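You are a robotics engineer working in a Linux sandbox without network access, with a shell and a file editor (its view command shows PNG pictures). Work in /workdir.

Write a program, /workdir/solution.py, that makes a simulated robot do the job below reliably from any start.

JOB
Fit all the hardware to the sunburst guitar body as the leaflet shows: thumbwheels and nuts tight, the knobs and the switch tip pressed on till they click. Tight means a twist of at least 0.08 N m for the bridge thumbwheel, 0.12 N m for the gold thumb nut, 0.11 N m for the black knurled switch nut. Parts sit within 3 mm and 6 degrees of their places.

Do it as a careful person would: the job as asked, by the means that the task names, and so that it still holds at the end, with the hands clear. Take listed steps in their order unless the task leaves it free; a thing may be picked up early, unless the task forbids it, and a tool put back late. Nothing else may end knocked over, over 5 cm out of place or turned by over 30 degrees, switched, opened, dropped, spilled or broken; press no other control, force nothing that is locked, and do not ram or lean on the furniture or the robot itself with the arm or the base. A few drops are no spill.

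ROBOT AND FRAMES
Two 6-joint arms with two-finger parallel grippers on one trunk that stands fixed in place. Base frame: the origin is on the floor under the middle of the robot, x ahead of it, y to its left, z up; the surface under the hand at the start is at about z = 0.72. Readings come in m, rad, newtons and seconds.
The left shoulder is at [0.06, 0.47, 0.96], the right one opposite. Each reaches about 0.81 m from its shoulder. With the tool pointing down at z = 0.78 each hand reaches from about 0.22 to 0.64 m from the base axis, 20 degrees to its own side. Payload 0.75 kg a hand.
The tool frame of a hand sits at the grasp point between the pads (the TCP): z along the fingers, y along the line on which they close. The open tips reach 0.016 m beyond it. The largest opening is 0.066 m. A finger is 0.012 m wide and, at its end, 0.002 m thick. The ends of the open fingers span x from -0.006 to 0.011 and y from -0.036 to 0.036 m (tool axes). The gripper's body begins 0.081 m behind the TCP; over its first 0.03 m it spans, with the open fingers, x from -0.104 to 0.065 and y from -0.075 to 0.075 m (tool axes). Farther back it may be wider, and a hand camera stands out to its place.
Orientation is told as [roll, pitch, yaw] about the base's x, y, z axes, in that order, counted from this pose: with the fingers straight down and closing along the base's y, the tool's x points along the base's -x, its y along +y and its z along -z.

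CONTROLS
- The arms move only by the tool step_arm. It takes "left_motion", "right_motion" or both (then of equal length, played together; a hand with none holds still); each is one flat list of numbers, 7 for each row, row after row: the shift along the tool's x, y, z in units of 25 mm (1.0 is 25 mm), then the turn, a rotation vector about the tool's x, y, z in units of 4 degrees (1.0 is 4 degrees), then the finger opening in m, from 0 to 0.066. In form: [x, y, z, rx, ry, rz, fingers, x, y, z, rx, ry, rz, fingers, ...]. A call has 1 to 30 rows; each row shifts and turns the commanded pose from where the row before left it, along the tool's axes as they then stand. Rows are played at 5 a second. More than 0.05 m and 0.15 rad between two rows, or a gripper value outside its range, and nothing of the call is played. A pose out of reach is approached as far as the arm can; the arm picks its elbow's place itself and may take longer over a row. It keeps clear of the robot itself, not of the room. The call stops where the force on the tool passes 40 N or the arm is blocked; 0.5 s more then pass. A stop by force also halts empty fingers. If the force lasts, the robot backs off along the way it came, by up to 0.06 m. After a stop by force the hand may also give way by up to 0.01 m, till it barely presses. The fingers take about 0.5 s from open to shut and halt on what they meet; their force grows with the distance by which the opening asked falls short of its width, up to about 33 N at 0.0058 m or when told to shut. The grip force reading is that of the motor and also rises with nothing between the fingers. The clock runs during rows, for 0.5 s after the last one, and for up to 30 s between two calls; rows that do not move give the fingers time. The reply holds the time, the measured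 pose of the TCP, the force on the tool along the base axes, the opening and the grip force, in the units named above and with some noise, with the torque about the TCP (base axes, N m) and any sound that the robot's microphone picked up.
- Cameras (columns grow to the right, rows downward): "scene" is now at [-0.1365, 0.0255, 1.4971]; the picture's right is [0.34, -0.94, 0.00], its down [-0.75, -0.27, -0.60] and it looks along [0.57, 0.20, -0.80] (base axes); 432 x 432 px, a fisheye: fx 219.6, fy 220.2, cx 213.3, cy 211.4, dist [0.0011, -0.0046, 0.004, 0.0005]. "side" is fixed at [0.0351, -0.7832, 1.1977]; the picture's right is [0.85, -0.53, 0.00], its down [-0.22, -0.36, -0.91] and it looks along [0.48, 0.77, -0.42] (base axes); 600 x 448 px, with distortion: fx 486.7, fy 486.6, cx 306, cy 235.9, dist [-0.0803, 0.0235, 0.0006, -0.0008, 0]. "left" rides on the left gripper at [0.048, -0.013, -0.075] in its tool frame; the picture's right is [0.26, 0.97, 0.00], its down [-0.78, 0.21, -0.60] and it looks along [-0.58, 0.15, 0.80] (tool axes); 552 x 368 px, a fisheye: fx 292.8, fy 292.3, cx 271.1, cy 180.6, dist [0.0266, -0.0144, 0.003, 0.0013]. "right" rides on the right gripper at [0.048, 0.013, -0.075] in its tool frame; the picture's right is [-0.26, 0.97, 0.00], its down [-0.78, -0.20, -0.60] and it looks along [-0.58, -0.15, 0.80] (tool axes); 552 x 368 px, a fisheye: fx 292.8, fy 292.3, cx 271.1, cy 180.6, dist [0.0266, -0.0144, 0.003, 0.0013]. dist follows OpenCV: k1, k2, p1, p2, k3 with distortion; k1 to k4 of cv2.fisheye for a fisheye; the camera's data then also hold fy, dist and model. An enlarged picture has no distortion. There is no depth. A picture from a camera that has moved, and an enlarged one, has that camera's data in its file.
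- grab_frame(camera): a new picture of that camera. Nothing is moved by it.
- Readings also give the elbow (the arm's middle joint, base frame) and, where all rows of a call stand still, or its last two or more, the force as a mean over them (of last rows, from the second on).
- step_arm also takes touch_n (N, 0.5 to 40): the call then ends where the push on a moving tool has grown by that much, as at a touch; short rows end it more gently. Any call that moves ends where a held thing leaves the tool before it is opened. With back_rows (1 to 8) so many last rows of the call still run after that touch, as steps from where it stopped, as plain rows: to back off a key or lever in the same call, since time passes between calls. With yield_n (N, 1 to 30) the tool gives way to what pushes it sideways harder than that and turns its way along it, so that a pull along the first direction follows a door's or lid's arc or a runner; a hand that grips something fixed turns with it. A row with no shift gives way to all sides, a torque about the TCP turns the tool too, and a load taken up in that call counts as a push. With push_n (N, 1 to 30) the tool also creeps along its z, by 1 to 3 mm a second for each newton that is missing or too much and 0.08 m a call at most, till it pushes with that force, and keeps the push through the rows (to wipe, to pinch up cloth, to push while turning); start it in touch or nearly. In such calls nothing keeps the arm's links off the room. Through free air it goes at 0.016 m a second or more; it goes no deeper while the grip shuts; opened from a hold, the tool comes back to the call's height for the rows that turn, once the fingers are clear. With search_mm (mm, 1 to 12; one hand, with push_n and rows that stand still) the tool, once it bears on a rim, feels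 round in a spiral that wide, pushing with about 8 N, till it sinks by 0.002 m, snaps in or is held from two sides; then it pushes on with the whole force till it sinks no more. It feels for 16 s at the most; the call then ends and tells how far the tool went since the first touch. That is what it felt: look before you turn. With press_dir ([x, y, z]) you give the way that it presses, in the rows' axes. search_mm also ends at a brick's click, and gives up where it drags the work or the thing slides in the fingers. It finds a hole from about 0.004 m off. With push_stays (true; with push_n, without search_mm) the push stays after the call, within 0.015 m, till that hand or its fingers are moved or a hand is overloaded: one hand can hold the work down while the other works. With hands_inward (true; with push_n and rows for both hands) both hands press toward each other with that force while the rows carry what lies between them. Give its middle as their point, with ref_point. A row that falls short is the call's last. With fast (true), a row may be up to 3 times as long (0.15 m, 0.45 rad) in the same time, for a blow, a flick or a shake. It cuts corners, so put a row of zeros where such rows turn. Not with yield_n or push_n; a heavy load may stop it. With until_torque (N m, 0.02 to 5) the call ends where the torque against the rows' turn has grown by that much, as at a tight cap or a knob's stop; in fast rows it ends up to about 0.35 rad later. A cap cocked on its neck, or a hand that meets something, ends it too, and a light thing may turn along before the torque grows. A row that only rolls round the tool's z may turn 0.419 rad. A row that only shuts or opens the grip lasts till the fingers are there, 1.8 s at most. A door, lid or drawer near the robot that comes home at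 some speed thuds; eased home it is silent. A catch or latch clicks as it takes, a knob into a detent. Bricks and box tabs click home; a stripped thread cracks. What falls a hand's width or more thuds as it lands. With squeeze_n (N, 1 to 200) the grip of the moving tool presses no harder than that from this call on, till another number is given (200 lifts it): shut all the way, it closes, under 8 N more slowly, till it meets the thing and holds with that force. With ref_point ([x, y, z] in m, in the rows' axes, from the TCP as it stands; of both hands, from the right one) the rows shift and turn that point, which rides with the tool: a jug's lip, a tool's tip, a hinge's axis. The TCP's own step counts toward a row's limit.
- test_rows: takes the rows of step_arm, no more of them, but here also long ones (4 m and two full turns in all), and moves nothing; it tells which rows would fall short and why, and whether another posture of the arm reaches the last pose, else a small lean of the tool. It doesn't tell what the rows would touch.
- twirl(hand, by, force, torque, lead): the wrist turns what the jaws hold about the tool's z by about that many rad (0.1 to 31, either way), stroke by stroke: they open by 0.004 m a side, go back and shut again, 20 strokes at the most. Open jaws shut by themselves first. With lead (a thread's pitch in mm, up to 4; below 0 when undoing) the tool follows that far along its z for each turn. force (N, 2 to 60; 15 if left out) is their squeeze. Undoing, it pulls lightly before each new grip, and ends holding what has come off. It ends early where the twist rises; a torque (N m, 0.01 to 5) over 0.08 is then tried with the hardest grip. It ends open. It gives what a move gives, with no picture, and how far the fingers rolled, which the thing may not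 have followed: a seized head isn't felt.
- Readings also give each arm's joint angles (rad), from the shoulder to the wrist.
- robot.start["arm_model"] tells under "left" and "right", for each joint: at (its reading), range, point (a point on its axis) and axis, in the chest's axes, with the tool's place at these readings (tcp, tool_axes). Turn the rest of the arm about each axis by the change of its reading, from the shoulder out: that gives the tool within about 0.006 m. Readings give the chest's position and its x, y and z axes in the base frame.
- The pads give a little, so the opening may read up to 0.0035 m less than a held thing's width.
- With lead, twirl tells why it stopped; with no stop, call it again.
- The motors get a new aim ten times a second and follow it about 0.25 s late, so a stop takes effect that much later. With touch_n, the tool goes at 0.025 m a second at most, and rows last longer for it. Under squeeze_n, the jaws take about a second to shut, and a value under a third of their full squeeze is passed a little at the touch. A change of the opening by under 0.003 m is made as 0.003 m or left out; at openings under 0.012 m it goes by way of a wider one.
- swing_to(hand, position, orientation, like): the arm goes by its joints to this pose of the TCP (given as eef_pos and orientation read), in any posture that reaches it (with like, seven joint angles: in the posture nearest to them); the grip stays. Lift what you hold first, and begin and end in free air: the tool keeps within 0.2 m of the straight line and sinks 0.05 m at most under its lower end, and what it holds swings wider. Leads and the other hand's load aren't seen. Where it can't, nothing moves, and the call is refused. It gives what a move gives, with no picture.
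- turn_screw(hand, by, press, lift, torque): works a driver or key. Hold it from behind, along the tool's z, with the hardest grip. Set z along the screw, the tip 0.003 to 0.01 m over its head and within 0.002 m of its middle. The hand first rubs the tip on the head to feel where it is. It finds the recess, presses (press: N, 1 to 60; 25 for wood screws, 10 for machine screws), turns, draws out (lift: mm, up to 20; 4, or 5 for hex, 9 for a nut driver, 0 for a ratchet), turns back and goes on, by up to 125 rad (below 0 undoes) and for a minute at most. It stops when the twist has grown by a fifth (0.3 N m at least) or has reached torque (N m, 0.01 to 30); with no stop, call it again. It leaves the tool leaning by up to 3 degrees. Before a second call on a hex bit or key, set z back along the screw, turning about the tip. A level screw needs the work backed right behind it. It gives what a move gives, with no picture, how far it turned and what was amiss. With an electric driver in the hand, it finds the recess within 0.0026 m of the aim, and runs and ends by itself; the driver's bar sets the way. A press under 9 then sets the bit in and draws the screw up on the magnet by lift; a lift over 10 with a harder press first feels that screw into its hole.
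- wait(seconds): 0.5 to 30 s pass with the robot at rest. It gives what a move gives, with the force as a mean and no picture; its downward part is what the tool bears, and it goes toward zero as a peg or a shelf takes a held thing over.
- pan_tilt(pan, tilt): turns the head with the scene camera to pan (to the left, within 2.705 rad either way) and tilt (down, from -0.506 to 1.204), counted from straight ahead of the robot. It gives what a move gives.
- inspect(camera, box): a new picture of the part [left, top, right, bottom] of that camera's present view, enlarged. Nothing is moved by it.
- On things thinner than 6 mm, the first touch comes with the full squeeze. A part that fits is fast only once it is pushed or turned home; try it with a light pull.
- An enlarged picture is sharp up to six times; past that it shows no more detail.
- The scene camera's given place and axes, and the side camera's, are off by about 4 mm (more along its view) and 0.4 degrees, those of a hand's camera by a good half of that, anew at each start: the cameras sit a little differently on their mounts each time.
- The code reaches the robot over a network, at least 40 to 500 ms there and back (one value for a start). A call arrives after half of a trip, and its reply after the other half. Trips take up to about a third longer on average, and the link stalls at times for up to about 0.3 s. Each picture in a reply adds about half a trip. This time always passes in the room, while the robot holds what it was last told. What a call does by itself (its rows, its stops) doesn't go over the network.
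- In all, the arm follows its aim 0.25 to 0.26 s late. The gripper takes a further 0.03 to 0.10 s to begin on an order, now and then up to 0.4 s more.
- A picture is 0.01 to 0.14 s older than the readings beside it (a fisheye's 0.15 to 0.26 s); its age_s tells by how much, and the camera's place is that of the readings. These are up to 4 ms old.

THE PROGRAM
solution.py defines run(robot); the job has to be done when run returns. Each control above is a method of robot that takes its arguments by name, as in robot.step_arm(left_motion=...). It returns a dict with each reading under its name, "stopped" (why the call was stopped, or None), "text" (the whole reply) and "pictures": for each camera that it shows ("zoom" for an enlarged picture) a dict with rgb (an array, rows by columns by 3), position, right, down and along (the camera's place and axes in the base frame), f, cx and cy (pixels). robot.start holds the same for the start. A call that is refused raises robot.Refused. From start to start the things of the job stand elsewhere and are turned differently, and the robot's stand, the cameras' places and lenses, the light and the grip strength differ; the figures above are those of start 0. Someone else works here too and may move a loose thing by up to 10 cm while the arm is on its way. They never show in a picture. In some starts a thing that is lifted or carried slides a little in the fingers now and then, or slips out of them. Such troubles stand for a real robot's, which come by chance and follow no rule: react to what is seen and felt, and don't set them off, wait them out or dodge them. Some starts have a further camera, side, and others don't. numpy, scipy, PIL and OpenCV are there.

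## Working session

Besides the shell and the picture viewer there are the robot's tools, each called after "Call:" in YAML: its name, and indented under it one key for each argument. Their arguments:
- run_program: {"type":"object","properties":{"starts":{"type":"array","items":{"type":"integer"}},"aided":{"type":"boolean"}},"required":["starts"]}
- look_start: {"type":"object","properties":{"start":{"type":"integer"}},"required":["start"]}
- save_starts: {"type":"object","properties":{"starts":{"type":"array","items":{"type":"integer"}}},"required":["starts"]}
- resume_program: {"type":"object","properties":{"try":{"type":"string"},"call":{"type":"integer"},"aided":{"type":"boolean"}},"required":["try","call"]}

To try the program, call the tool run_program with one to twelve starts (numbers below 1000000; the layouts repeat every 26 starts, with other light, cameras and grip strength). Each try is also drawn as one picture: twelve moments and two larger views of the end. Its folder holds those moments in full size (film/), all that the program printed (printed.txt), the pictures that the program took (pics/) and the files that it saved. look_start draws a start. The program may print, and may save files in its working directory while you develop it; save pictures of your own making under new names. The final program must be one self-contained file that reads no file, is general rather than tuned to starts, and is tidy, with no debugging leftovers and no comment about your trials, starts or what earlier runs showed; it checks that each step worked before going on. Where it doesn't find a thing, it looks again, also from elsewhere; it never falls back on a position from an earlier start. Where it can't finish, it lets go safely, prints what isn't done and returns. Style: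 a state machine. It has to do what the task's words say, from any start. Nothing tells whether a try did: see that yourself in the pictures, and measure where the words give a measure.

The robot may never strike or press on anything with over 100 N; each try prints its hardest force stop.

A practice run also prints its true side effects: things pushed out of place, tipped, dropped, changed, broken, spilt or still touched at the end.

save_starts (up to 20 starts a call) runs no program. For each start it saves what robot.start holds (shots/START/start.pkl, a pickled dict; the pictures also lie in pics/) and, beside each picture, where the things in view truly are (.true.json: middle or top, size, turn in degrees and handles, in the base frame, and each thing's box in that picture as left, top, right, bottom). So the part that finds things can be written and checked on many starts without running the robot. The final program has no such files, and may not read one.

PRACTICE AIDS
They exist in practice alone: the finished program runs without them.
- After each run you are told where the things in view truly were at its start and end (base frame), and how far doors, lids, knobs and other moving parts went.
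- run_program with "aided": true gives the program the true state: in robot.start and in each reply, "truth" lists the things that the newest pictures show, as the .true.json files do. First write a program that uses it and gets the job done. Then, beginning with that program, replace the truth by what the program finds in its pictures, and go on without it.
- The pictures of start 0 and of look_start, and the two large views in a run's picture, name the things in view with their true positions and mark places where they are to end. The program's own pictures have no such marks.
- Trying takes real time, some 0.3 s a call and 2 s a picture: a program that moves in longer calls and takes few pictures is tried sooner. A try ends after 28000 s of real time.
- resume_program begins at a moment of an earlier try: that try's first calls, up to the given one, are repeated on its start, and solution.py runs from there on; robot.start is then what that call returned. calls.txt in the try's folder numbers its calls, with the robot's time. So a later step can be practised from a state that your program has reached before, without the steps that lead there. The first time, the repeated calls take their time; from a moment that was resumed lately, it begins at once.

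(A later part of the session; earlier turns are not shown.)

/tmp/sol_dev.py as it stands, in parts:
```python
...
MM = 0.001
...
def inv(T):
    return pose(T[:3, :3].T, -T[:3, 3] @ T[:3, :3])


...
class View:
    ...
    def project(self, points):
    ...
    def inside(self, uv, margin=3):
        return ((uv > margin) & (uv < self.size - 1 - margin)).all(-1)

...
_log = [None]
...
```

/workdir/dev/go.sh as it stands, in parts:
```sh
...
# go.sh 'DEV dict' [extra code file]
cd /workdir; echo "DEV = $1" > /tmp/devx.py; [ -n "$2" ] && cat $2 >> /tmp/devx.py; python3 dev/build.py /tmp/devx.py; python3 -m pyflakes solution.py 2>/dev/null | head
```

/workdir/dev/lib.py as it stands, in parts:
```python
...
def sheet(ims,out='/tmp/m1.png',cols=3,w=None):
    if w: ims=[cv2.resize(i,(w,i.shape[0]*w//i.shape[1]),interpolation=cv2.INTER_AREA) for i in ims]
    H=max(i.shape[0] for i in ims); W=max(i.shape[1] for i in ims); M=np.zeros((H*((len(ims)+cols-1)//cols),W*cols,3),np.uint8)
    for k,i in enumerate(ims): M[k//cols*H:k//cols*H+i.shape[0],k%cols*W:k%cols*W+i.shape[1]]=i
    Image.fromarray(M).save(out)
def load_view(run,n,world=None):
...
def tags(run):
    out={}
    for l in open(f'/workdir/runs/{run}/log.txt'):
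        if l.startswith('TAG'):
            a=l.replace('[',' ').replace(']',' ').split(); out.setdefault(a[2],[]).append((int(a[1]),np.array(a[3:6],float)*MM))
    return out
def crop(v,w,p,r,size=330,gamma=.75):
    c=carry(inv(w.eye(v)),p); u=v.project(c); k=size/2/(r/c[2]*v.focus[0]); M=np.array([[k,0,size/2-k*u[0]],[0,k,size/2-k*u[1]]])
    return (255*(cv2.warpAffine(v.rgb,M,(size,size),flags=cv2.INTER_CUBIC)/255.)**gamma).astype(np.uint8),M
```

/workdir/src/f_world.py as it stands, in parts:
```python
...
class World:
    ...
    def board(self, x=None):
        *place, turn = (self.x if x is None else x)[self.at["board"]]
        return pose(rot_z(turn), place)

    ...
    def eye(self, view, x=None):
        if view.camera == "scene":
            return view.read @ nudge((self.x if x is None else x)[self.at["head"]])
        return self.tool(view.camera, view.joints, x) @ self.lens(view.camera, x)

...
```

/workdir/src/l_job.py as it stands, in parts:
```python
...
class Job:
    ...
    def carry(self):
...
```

View /tmp/m1.png

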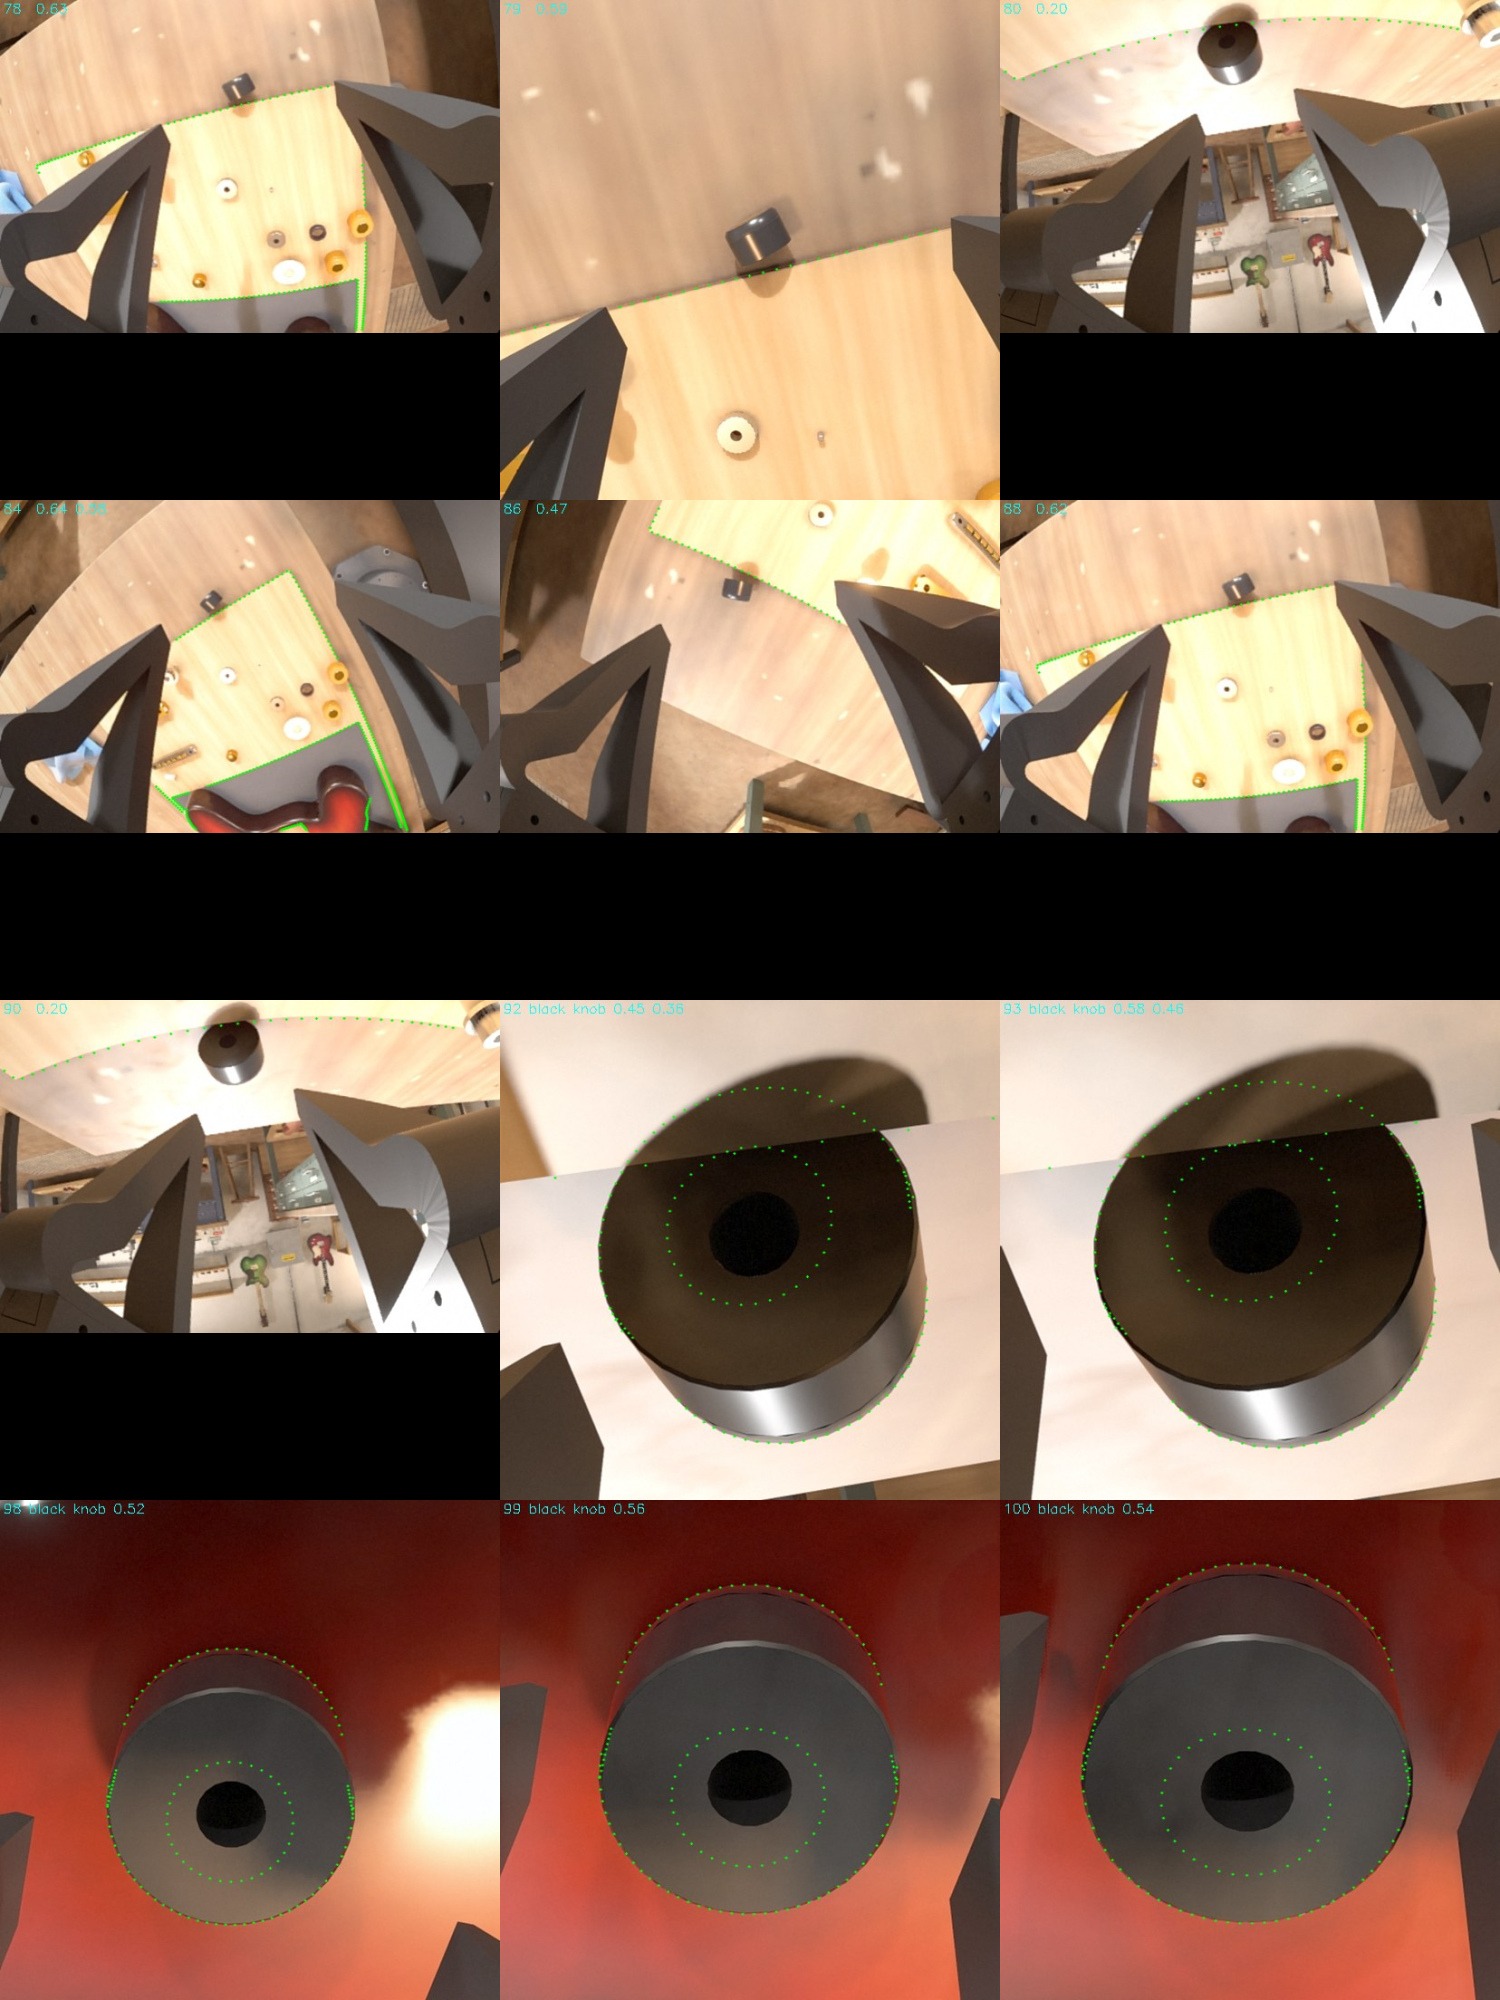

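```bash
cd /workdir; grep -n -A14 "STATE PICK thumbwheel tries 2 real 10" runs/031_start99/log.txt | cut -c1-200; cat > /tmp/t7.py <<'EOF'
exec(open('/workdir/dev/st.py').read())
_log[0]=open('/dev/null','w'); os.chdir('/tmp')
def gallery(run,p,r,k=6,lo=0):
    ims=[]
    for n,pt in tags(run)['tile']:
        if n<lo: continue
        v,w=load_view(run,n); P=carry(w.board(),np.array(p)*MM); c=carry(inv(w.eye(v)),P)
        if c[2]>0 and v.inside(v.project(c),10):
            im,M=crop(v,w,P,r,250); im=np.ascontiguousarray(im); cv2.putText(im,str(n),(3,14),0,.5,(255,255,0),1); ims.append(im)
            if len(ims)==k: break
    return ims+[np.zeros((250,250,3),np.uint8)]*(k-len(ims))
sheet(gallery('031_start99',(222,-366,0),.05)+gallery('031_start99',(-181,-326,0),.03)+gallery('031_start112',(103,226,15),.06,lo=36)+gallery('031_start112',(-105,192,52),.06,lo=36),cols=6)
EOF
python3 /tmp/t7.py;  grep -E "STATE|MISHAP|STOCK|^PLAN|WAY|LYING|DEV" runs/031_start112/log.txt | head -24 | cut -c1-190 | sed 's/ cpu.*pic/ pic/; s/amber knob boa [^;]*;//; s/switch tip boa [^;]*;//; s/jack boa [^;]*;//'
```

```text
468:STATE PICK thumbwheel tries 2 real 1010 cpu 66.1 pic 104
469-R t 436 rows 7 miss [-0.3  1.4  0.7  4.7  8.3 -2.7] F [0.4 0.6 3.1] Mz 0.02 gap 18.5 grip 0   
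470-R t 438 rows 6 miss [-0.5  1.  -0.9 -2.7  6.   2.9] F [ 0.1 -0.5  2.7] Mz -0.04 gap 18.5 grip 0.1   
471-picture 105 right 293 
472-  update 105 doubt 3.79 board 0.83/447 by [-0.1 -0.7 -0.7] [-0.1  0.1 -0. ]
473-picture 106 right 1302 
474-  update 106 doubt 6.25 board 0.54/566 by [-0.1 -0.  -0. ] [-0.  0. -0.]
475-  update 106 doubt 37.7 part 0.30/314 by [ 0.9 -0.2 -0.1] [-1.5  0.4 -0. ]
476-  update 106 doubt 58.2 part 0.33/312 by [ 0.8 -0.1  0. ] [-0.8  1.7 -0. ]
477-  update 106 doubt 138 part 0.47/299 by [ 5.8 -2.2 -0.2] [-0.7  3.9 -0. ]
478-LYING thumbwheel board True 0.366 [ -0.    1.9  -5.3 -10.1 -66.6  12.8]
479-STATE SEARCH thumbwheel tries 3 real 1020 cpu 66.4 pic 106
480-R t 443 rows 22 miss [-1.1 -1.4 -2.1 -7.  -2.2  1.9] F [-3.7 -2.  -1.2] Mz 0.01 gap 65.9 grip 0.1   
481-R t 444 rows 1 miss [ 0.9  0.2 -0.2  1.4  1.1  1.1] F [ 0.  -0.4  1.6] Mz 0.02 gap 65.9 grip 0.1   
482-picture 107 right 293 
STATE SURVEY  tries 0 real 0.0773 pic 0
STOCK 20  bridge boa [  95 -310    0] 0 q0.62; black pickup boa [-92 268  -1] 1 q0.59;  switch nut boa [ -30
STATE NEXT  tries 0 real 272 pic 30
STATE PLAN copper coil tries 0 real 272 pic 30
PLAN copper coil left from board [-124.4  336.5   -0.3] lean 3.14 cost 0.731 12.9 tilt 20 exact True skew 0 gap 27.6 arc 0
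STATE PICK copper coil tries 1 real 280 pic 30
LYING copper coil board True 0.799 [-0.2  0.9  0.4 34.8  8.  -2.3]
STATE CARRY copper coil tries 1 real 340 pic 36
DEV dropped at [-98.3 177.9  70.8]
MISHAP CARRY dev drop
STATE RECOVER copper coil tries 2 real 348 pic 36
STATE SEARCH copper coil tries 3 real 351 pic 36
STOCK 20  bridge boa [  95 -310    0] 0 q0.62;  switch nut boa [ -30 -286    0] 0 q0.57; copper coil boa [ 6
STOCK 20  bridge boa [  95 -310    0] 0 q0.62;  copper coil boa [ 87 226   2] 0 q0.56; switch nut boa [ -30 
STATE PLAN copper coil tries 3 real 414 pic 44
PLAN copper coil left from board [ 86.5 225.8   2. ] lean 0.124 cost 1.09 13 tilt 22 exact True skew 0 gap 27.6 arc 0
STATE PICK copper coil tries 4 real 415 pic 44
LYING copper coil board False 0.46 [ 0.  0. -0. -0. -0. -0.]
STATE SEARCH copper coil tries 5 real 431 pic 46
STOCK 19  bridge boa [  95 -310    0] 0 q0.62;  cream pickup boa [114 315   1] 0 q0.59; switch nut boa [ -30
STOCK 20  bridge boa [  95 -310    0] 0 q0.62;  switch nut boa [ -30 -286    0] 0 q0.57; copper coil boa [ 5
STOCK 20  bridge boa [  95 -310    0] 0 q0.62;  copper coil boa [119 225   2] 2 q0.52; switch nut boa [ -30 
STOCK 20  bridge boa [  95 -310    0] 0 q0.62;  switch nut boa [ -30 -286    0] 0 q0.57; copper coil boa [12
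STATE PLAN copper coil tries 5 real 578 pic 66
```

View /tmp/m1.png

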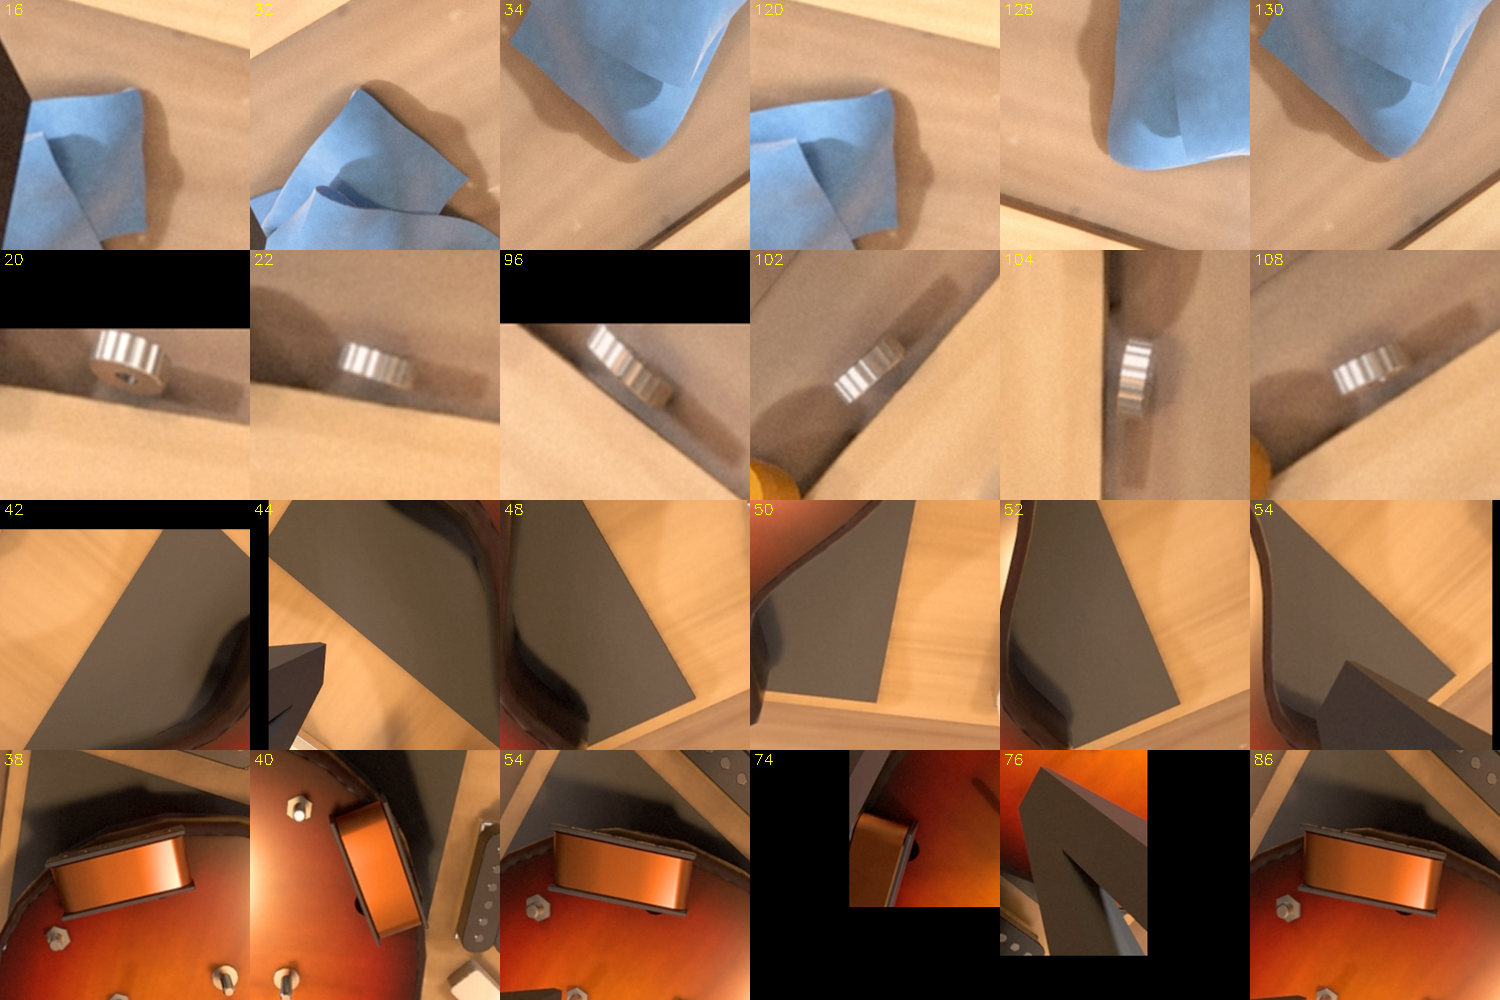

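```bash
cd /workdir && wc -l src/*.py && cat src/h_find.py
```

```text
    16 src/a_head.py
   134 src/b_geometry.py
   194 src/c_shape.py
   297 src/d_models.py
   266 src/e_vision.py
   268 src/f_world.py
   195 src/g_arm.py
   249 src/h_find.py
    71 src/i_survey.py
   306 src/j_plan.py
   322 src/k_handle.py
   348 src/l_job.py
    86 src/y_debug.py
  2752 total


# ---------------------------------------------------------------- finding parts

SURE = 0.56


def at_rest(T, sideways, turn):
    """The covariance, in its own axes, of a part that rests at T on something level."""
    level = np.kron(np.eye(2), T[:3, :3])
    return level.T @ spread(np.array([1, 1, 0.15]) * sideways, np.array([0.1, 0.1, 1]) * turn) @ level


class Tile:
    """A view to search for parts in, with its camera's place on the board and what hides things from it."""

    def __init__(self, world, view):
        self.world, self.view = world, view
        self.place = inv(world.board()) @ world.eye(view)
        self.screens = world.screens(view, parts=[part for part in world.parts if part.fitted])
        self.screens.add(world.body_solids, world.seen_from(view, "body"), -1.5 * MM)

    def eye(self):
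        return self.world.board() @ self.place


class Plan:
    """A tile redrawn as if from straight above, with 1 mm to the pixel at one height."""

    def __init__(self, tile, height, size=340):
        self.tile, eye, view = tile, tile.eye(), tile.view
        down, ray = pose(np.diag([1.0, -1.0, -1.0]), eye[:3, 3]), eye[:3, :3] @ view.rays(view.size / 2)
        self.centre = eye[:3, 3] + ray * (height - eye[2, 3]) / ray[2]
        middle = carry(inv(down), self.centre) / MM
        origin = size / 2 - middle[:2]
        grid = np.dstack([*(np.indices((size, size))[::-1] - origin[:, None, None]), np.full((size, size), middle[2])])
        uv = view.project(grid @ (inv(eye) @ down)[:3, :3].T)
        self.view = View({"rgb": sample(view.smooth, uv, cv2.BORDER_REPLICATE), "f": middle[2], "cx": origin[0],
                          "cy": origin[1], "right": down[:3, 0], "down": down[:3, 1], "along": down[:3, 2],
                          "position": eye[:3, 3]}, "plan")
        points = carry(down, grid.reshape(-1, 3) * MM)
        ground = np.float32(tile.world.support(points).reshape(size, size) - height)
        self.view.pixel_map("edges", 0)[cv2.morphologyEx(ground, cv2.MORPH_GRADIENT, np.ones((7, 7))) > 0] *= 0.25
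        backdrop = cv2.medianBlur(np.uint8(np.clip(self.view.smooth, 0, 255)), 51)
        off = (self.view.pixel_map("features", 0) - features(np.float32(backdrop))) / np.float32((0.09, 0.17, 0.13))
        self.foreground = 0.6 - np.exp(-0.5 * dot(off, off))
        on_table = (points[:, 0] > NEAR_EDGE) & (abs(carry(inv(tile.world.board()), points)[:, 0]) < TABLE_HALF)
        self.free = np.uint8(view.inside(uv, 10) & (abs(ground) < 0.016) & on_table.reshape(size, size))

    def occupy(self, kind, T):
        rim = cv2.convexHull(np.int32(self.view.project(carry(inv(self.view.read) @ T, kind.corners))))
        cv2.fillConvexPoly(self.free, rim, 0)

    def likeness(self, kind, T, level):
        """How well a part's edges and colours fit, for each shift of it from a pose at the centre."""
        view = self.view
        sight, T = Sight(view, kind.shape, None), inv(view.read) @ T
        _, uv, normal, length, _ = sight.edges(T)
        spots, area, colours = sight.patches(T)
        weights = np.c_[normal[:, 0] ** 2 - normal[:, 1] ** 2, 2 * normal.prod(1)] * (length / length.sum())[:, None]
        layers = [(view.pixel_map("edges", level)[..., i], uv, weights[:, i]) for i in (0, 1)]
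        layers += [(view.pixel_map(c, level), view.project(spots[colours == c]), 0.6 * area[colours == c] / area.sum())
                   for c in set(colours)]
        if kind.round:
            layers.append((self.foreground, view.project(spots), 0.4 * area / area.sum()))
        half, total = int((1.3 * kind.radius / MM + 8) / 2 ** level), 0.0
        for image, uv, weight in layers:
            kernel = np.zeros((2 * half + 1,) * 2, np.float32)
            cell = np.clip(np.round((uv - view.size / 2) / 2 ** level).astype(int) + half, 0, 2 * half)
            np.add.at(kernel, (cell[:, 1], cell[:, 0]), weight)
            total = total + cv2.filter2D(image, -1, kernel, borderType=cv2.BORDER_CONSTANT)
        return total

    def rough_poses(self, kind, leaning):
        """The poses at which a part with this lean fits best."""
        level, lying = 0 if kind.round else 1, math.sin(leaning) > 0.5
        turns = np.arange(0, 360 if lying else 180, 6) if level else np.arange(0, 360, 15) if lying else [0]
        poses = [resting(kind, self.centre, turn * DEG, leaning) for turn in turns]
        scores = np.array([self.likeness(kind, T, level) for T in poses])
        best = scores.max(0) * self.free[::2 ** level, ::2 ** level]
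        for _ in range(3 + 4 * kind.round):
            row, column = np.unravel_index(best.argmax(), best.shape)
            if best[row, column] < 0.36:
                break
            T = poses[scores[:, row, column].argmax()]
            step = (np.array([column, row]) * 2 ** level - self.view.size / 2) * (1, -1)
            yield shift(*(step * (self.view.read[2, 3] - T[2, 3] - kind.height) / self.view.focus)) @ T
            cv2.circle(best, (int(column), int(row)), int(kind.half[1] / MM * (0.5 if leaning else 1.5)) // 2 ** level, 0, -1)


def resting(kind, point, turn, leaning):
    """A part's pose with its middle over a point of a level surface."""
    T = pose(rot_z(turn) @ (rot_y(leaning) if kind.round else rot((leaning, 0, 0))), point) @ shift(*-kind.middle)
    return shift(z=point[2] - carry(T, kind.skin)[:, 2].min()) @ T


def rest_guesses(world, kind, T, eye):
    """Ways for a part that is seen about at T to rest there, each with its covariance."""
    top = carry(T, kind.middle) + UP * (kind.height / 2 if lean(T) < 1 else 0)
    bottom = carry(T, kind.skin)[:, 2].min()
    slid = lambda height: shift(*((eye - top) * (height - bottom) / (eye[2] - top[2]))) @ T
    heights = world.support(np.vstack([carry(T, kind.corners), carry(T, kind.middle)]))
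    poses = [slid(height) for height in np.unique(heights)]
    if kind.name == "washer":
        poses.append(slid(heights[-1] + PEG_HEIGHT * MM))
    if 1 < lean(T) < 2:
        poses += [turned_about(P, carry(P, kind.middle), UP * math.pi) for P in poses]
    guesses = [(P, at_rest(P, 1.5, 8 if kind.round else 4)) for P in poses]
    if lean(T) < 1 and 4 * MM < np.ptp(heights) < 20 * MM:
        uphill = unit((heights[:-1] - heights[:-1].mean()) @ carry(T, kind.corners) * (1, 1, 0))
        high = slid(heights.max())
        for angle in (14, 30) if kind.round else (8, 20):
            tipped = turned_about(high, carry(high, kind.middle), np.cross(uphill, UP) * angle * DEG)
            guesses.append((world.settled(kind, tipped), spread(1.5, 6)))
    return guesses


def spill(sight, kind, x):
    """How much of what surrounds a part's outline has the part's own colour."""
    T = sight.place(x)
    rim = cv2.convexHull(np.float32(sight.view.project(carry(T, kind.skin))))[:, 0]
    path = outline(rim[::1 + len(rim) // 12].astype(float), 2.5 * MM * sight.view.focus[0] / T[2, 3], 6.0)
    path = path[sight.view.inside(path[:, :2])]
    if not len(path):
        return 0.0
    f = features(sample(sight.view.smooth, path[:, :2]))
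    own = np.median(features(sample(sight.view.smooth, sight.view.project(carry(T, (kind.skin + kind.middle) / 2)))), 0)
    alike = np.exp(-0.5 * np.square((f[..., 2] - own[..., 2]) / 0.2))
    return np.average(alike * np.maximum(colour_likeness(f, kind.colour) - colour_likeness(f, WOOD), 0), weights=path[:, 4])


def oddness(world, kind, T):
    """How unlikely it is that a part rests in a pose: sunk in, afloat, overhanging or off its foot."""
    points, middle = carry(T, kind.skin), carry(T, kind.middle)[None]
    sunk = (world.support(points, -3) - points[:, 2]).max() > 3.5 * MM
    afloat = (points[:, 2] - world.support(points, 3)).min() > 3.5 * MM
    overhanging = lean(T) < 4 * DEG and T[2, 3] - world.support(middle, 4)[0] > 5 * MM
    fallen = points[:, 2].min() < world.board()[2, 3] - 4 * MM
    return 0.15 * (sunk or (afloat or overhanging) and kind.name != "washer") + kind.unusual(lean(T)) * (0.5 if fallen else 1)


class Find:
    """A part fitted to the tiles that show it, and how well it explains them."""

    def __init__(self, tiles, kind, T, cov):
        self.kind, self.pose, sights, shown = kind, T, [], []
        for tile in tiles:
            seen, at = inv(tile.eye()) @ T, 6 + 2 * len(sights)
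            if tile.view.inside(tile.view.project(seen[:3, 3]), -20):
                sight = Sight(tile.view, kind.shape, lambda x, seen=seen, at=at: shift(*x[at:at + 2]) @ seen @ nudge(x[:6]),
                              tile.screens, 0.15 * MM)
                share = sight.edges(seen)[3].sum() / Sight(tile.view, kind.shape, None).edges(seen, -300)[3].sum()
                if share > 0.55:
                    sights.append(sight)
                    shown.append(share ** 2)
        self.views, self.quality, self.examined = sum(shown), 0.0, False
        if sights:
            prior = np.eye(6 + 2 * len(sights)) * (0.8 * MM) ** 2
            prior[:6, :6] = kind.visible(cov)
            x, _ = refine(sights, np.zeros(len(prior)), prior, None, (7, 4))
            fits = [sight.quality(x) - 0.6 * spill(sight, kind, x) for sight in sights]
            self.pose = T @ nudge(x[:6])
            self.quality = (np.dot(fits, shown) + 0.4 * 0.35) / (self.views + 0.4) - oddness(tiles[0].world, kind, self.pose)
            self.fits, self.sights, self.x = fits, sights, x  #D

    def merit(self):
        return (self.quality - 0.35) * self.kind.radius ** 0.4

    def after(self, earlier):
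        """This find, with what was known of the same part before, unless the part has plainly gone."""
        if self.views < 0.8:
            return earlier
        if self.quality > 0.3:
            self.quality = np.average([self.quality, earlier.quality], weights=[self.views, min(earlier.views, 1.5)])
        return self

    def overlaps(self, solids):
        inner = self.kind.middle + 0.6 * (np.vstack([self.kind.corners, self.kind.middle]) - self.kind.middle)
        return solids.distance(carry(self.pose, inner)).min() < 0


def best_set(finds, wanted):
    """The finds that explain the most without overlapping, and without more of a kind than are wanted."""
    finds = sorted(finds, key=lambda find: -find.merit())
    hulls = [Solids().add([find.kind.hull], find.pose) for find in finds]
    clash = np.array([[find.overlaps(hull) for hull in hulls] for find in finds]).reshape(len(finds), len(finds))
    clash |= clash.T

    def greedy(chosen):
        for i, find in enumerate(finds):
            if sum(finds[j].kind is find.kind for j in chosen) < wanted[find.kind] and not clash[i, chosen].any():
                chosen.append(i)
        return chosen

    best = greedy([])
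    for i, find in enumerate(finds):
        if i not in best and wanted[find.kind] > 0:
            other = greedy([i] + [j for j in best if not clash[i, j] and finds[j].kind is not find.kind])
            best = max(best, other, key=lambda chosen: sum(finds[j].merit() for j in chosen))
    return [finds[i] for i in best]


def finds_of(kind, tiles, plans, thorough):
    """Fits a kind of part wherever a plan suggests it; if thorough, in every lean and after a finer search."""
    world, leans = tiles[0].world, sorted(kind.leans, key=kind.unusual)
    for leaning, plan in [(leaning, plan) for leaning in (leans if thorough else leans[:1]) for plan in plans]:
        tile = plan.tile
        for T in plan.rough_poses(kind, leaning) if plan.free.mean() > 0.04 else ():
            if thorough and kind.round:
                seen = inv(tile.eye()) @ T
                sight = Sight(tile.view, kind.shape, lambda x: seen @ nudge(x), tile.screens)
                T = T @ nudge(search(sight, np.zeros(6), kind.visible(at_rest(T, 4 if leaning else 2.5, 10)), 0.6, 90))
            guesses = rest_guesses(world, kind, T, tile.eye()[:3, 3])
            if max(Find([tile], kind, *guess).quality for guess in guesses[:4]) > 0.33:
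                find = max((Find(tiles, kind, *guess) for guess in guesses), key=lambda find: find.quality)
                for other in plans if find.quality > (0.76 if kind.radius < 0.02 else 0.58) and find.views > 1.3 else ():
                    other.occupy(kind, find.pose)
                yield find


def take_stock(world, tiles, kinds, thorough=False):
    """Searches tiles for some kinds of parts, and brings the world's loose parts up to date."""
    plans = [Plan(tile, frame[2, 3]) for tile in tiles for frame in (world.board(), world.body())]
    finds = []
    for part in world.loose():
        T = part.find.pose = world.pose_of(part)
        finds.append(Find(tiles, part.kind, T, at_rest(T, 1.5, 3)).after(part.find))
    for kind, T in [(part.kind, world.pose_of(part)) for part in world.parts if part.fitted] + [
            (find.kind, find.pose) for find in finds if find.kind not in kinds and find.quality > SURE]:
        for plan in plans:
            plan.occupy(kind, T)
    for kind in kinds:
        finds += finds_of(kind, tiles, plans, thorough)
    world.parts, world.tracked = [part for part in world.parts if part.fitted], None
    taken = Solids().add(world.fittings.solids, world.body(), 2 * MM)
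    for part in world.parts:
        taken.add([part.kind.hull], world.pose_of(part))
    wanted = {kind: COUNTS[kind.name] - sum(part.kind is kind for part in world.parts) for kind in KINDS.values()}
    least = lambda find: 0.39 + 0.06 * sum(np.linalg.norm(find.pose[:3, 3] - point) < 0.012 for point in world.misses)
    for find in best_set([find for find in finds if find.quality > least(find) and not find.overlaps(taken)], wanted):
        parent = "body" if find.pose[2, 3] > world.body()[2, 3] - 0.02 else "board"
        world.parts.append(Part(find.kind, parent, inv(world.frame(parent)) @ find.pose, find))
    world.finds = finds  #D


def doubtful(world):
    """The kinds of which too few parts have been found for sure."""
    sure = [part.kind for part in world.parts if part.fitted or part.find.quality > SURE]
    return [kind for kind in KINDS.values() if sure.count(kind) < COUNTS[kind.name]]
```

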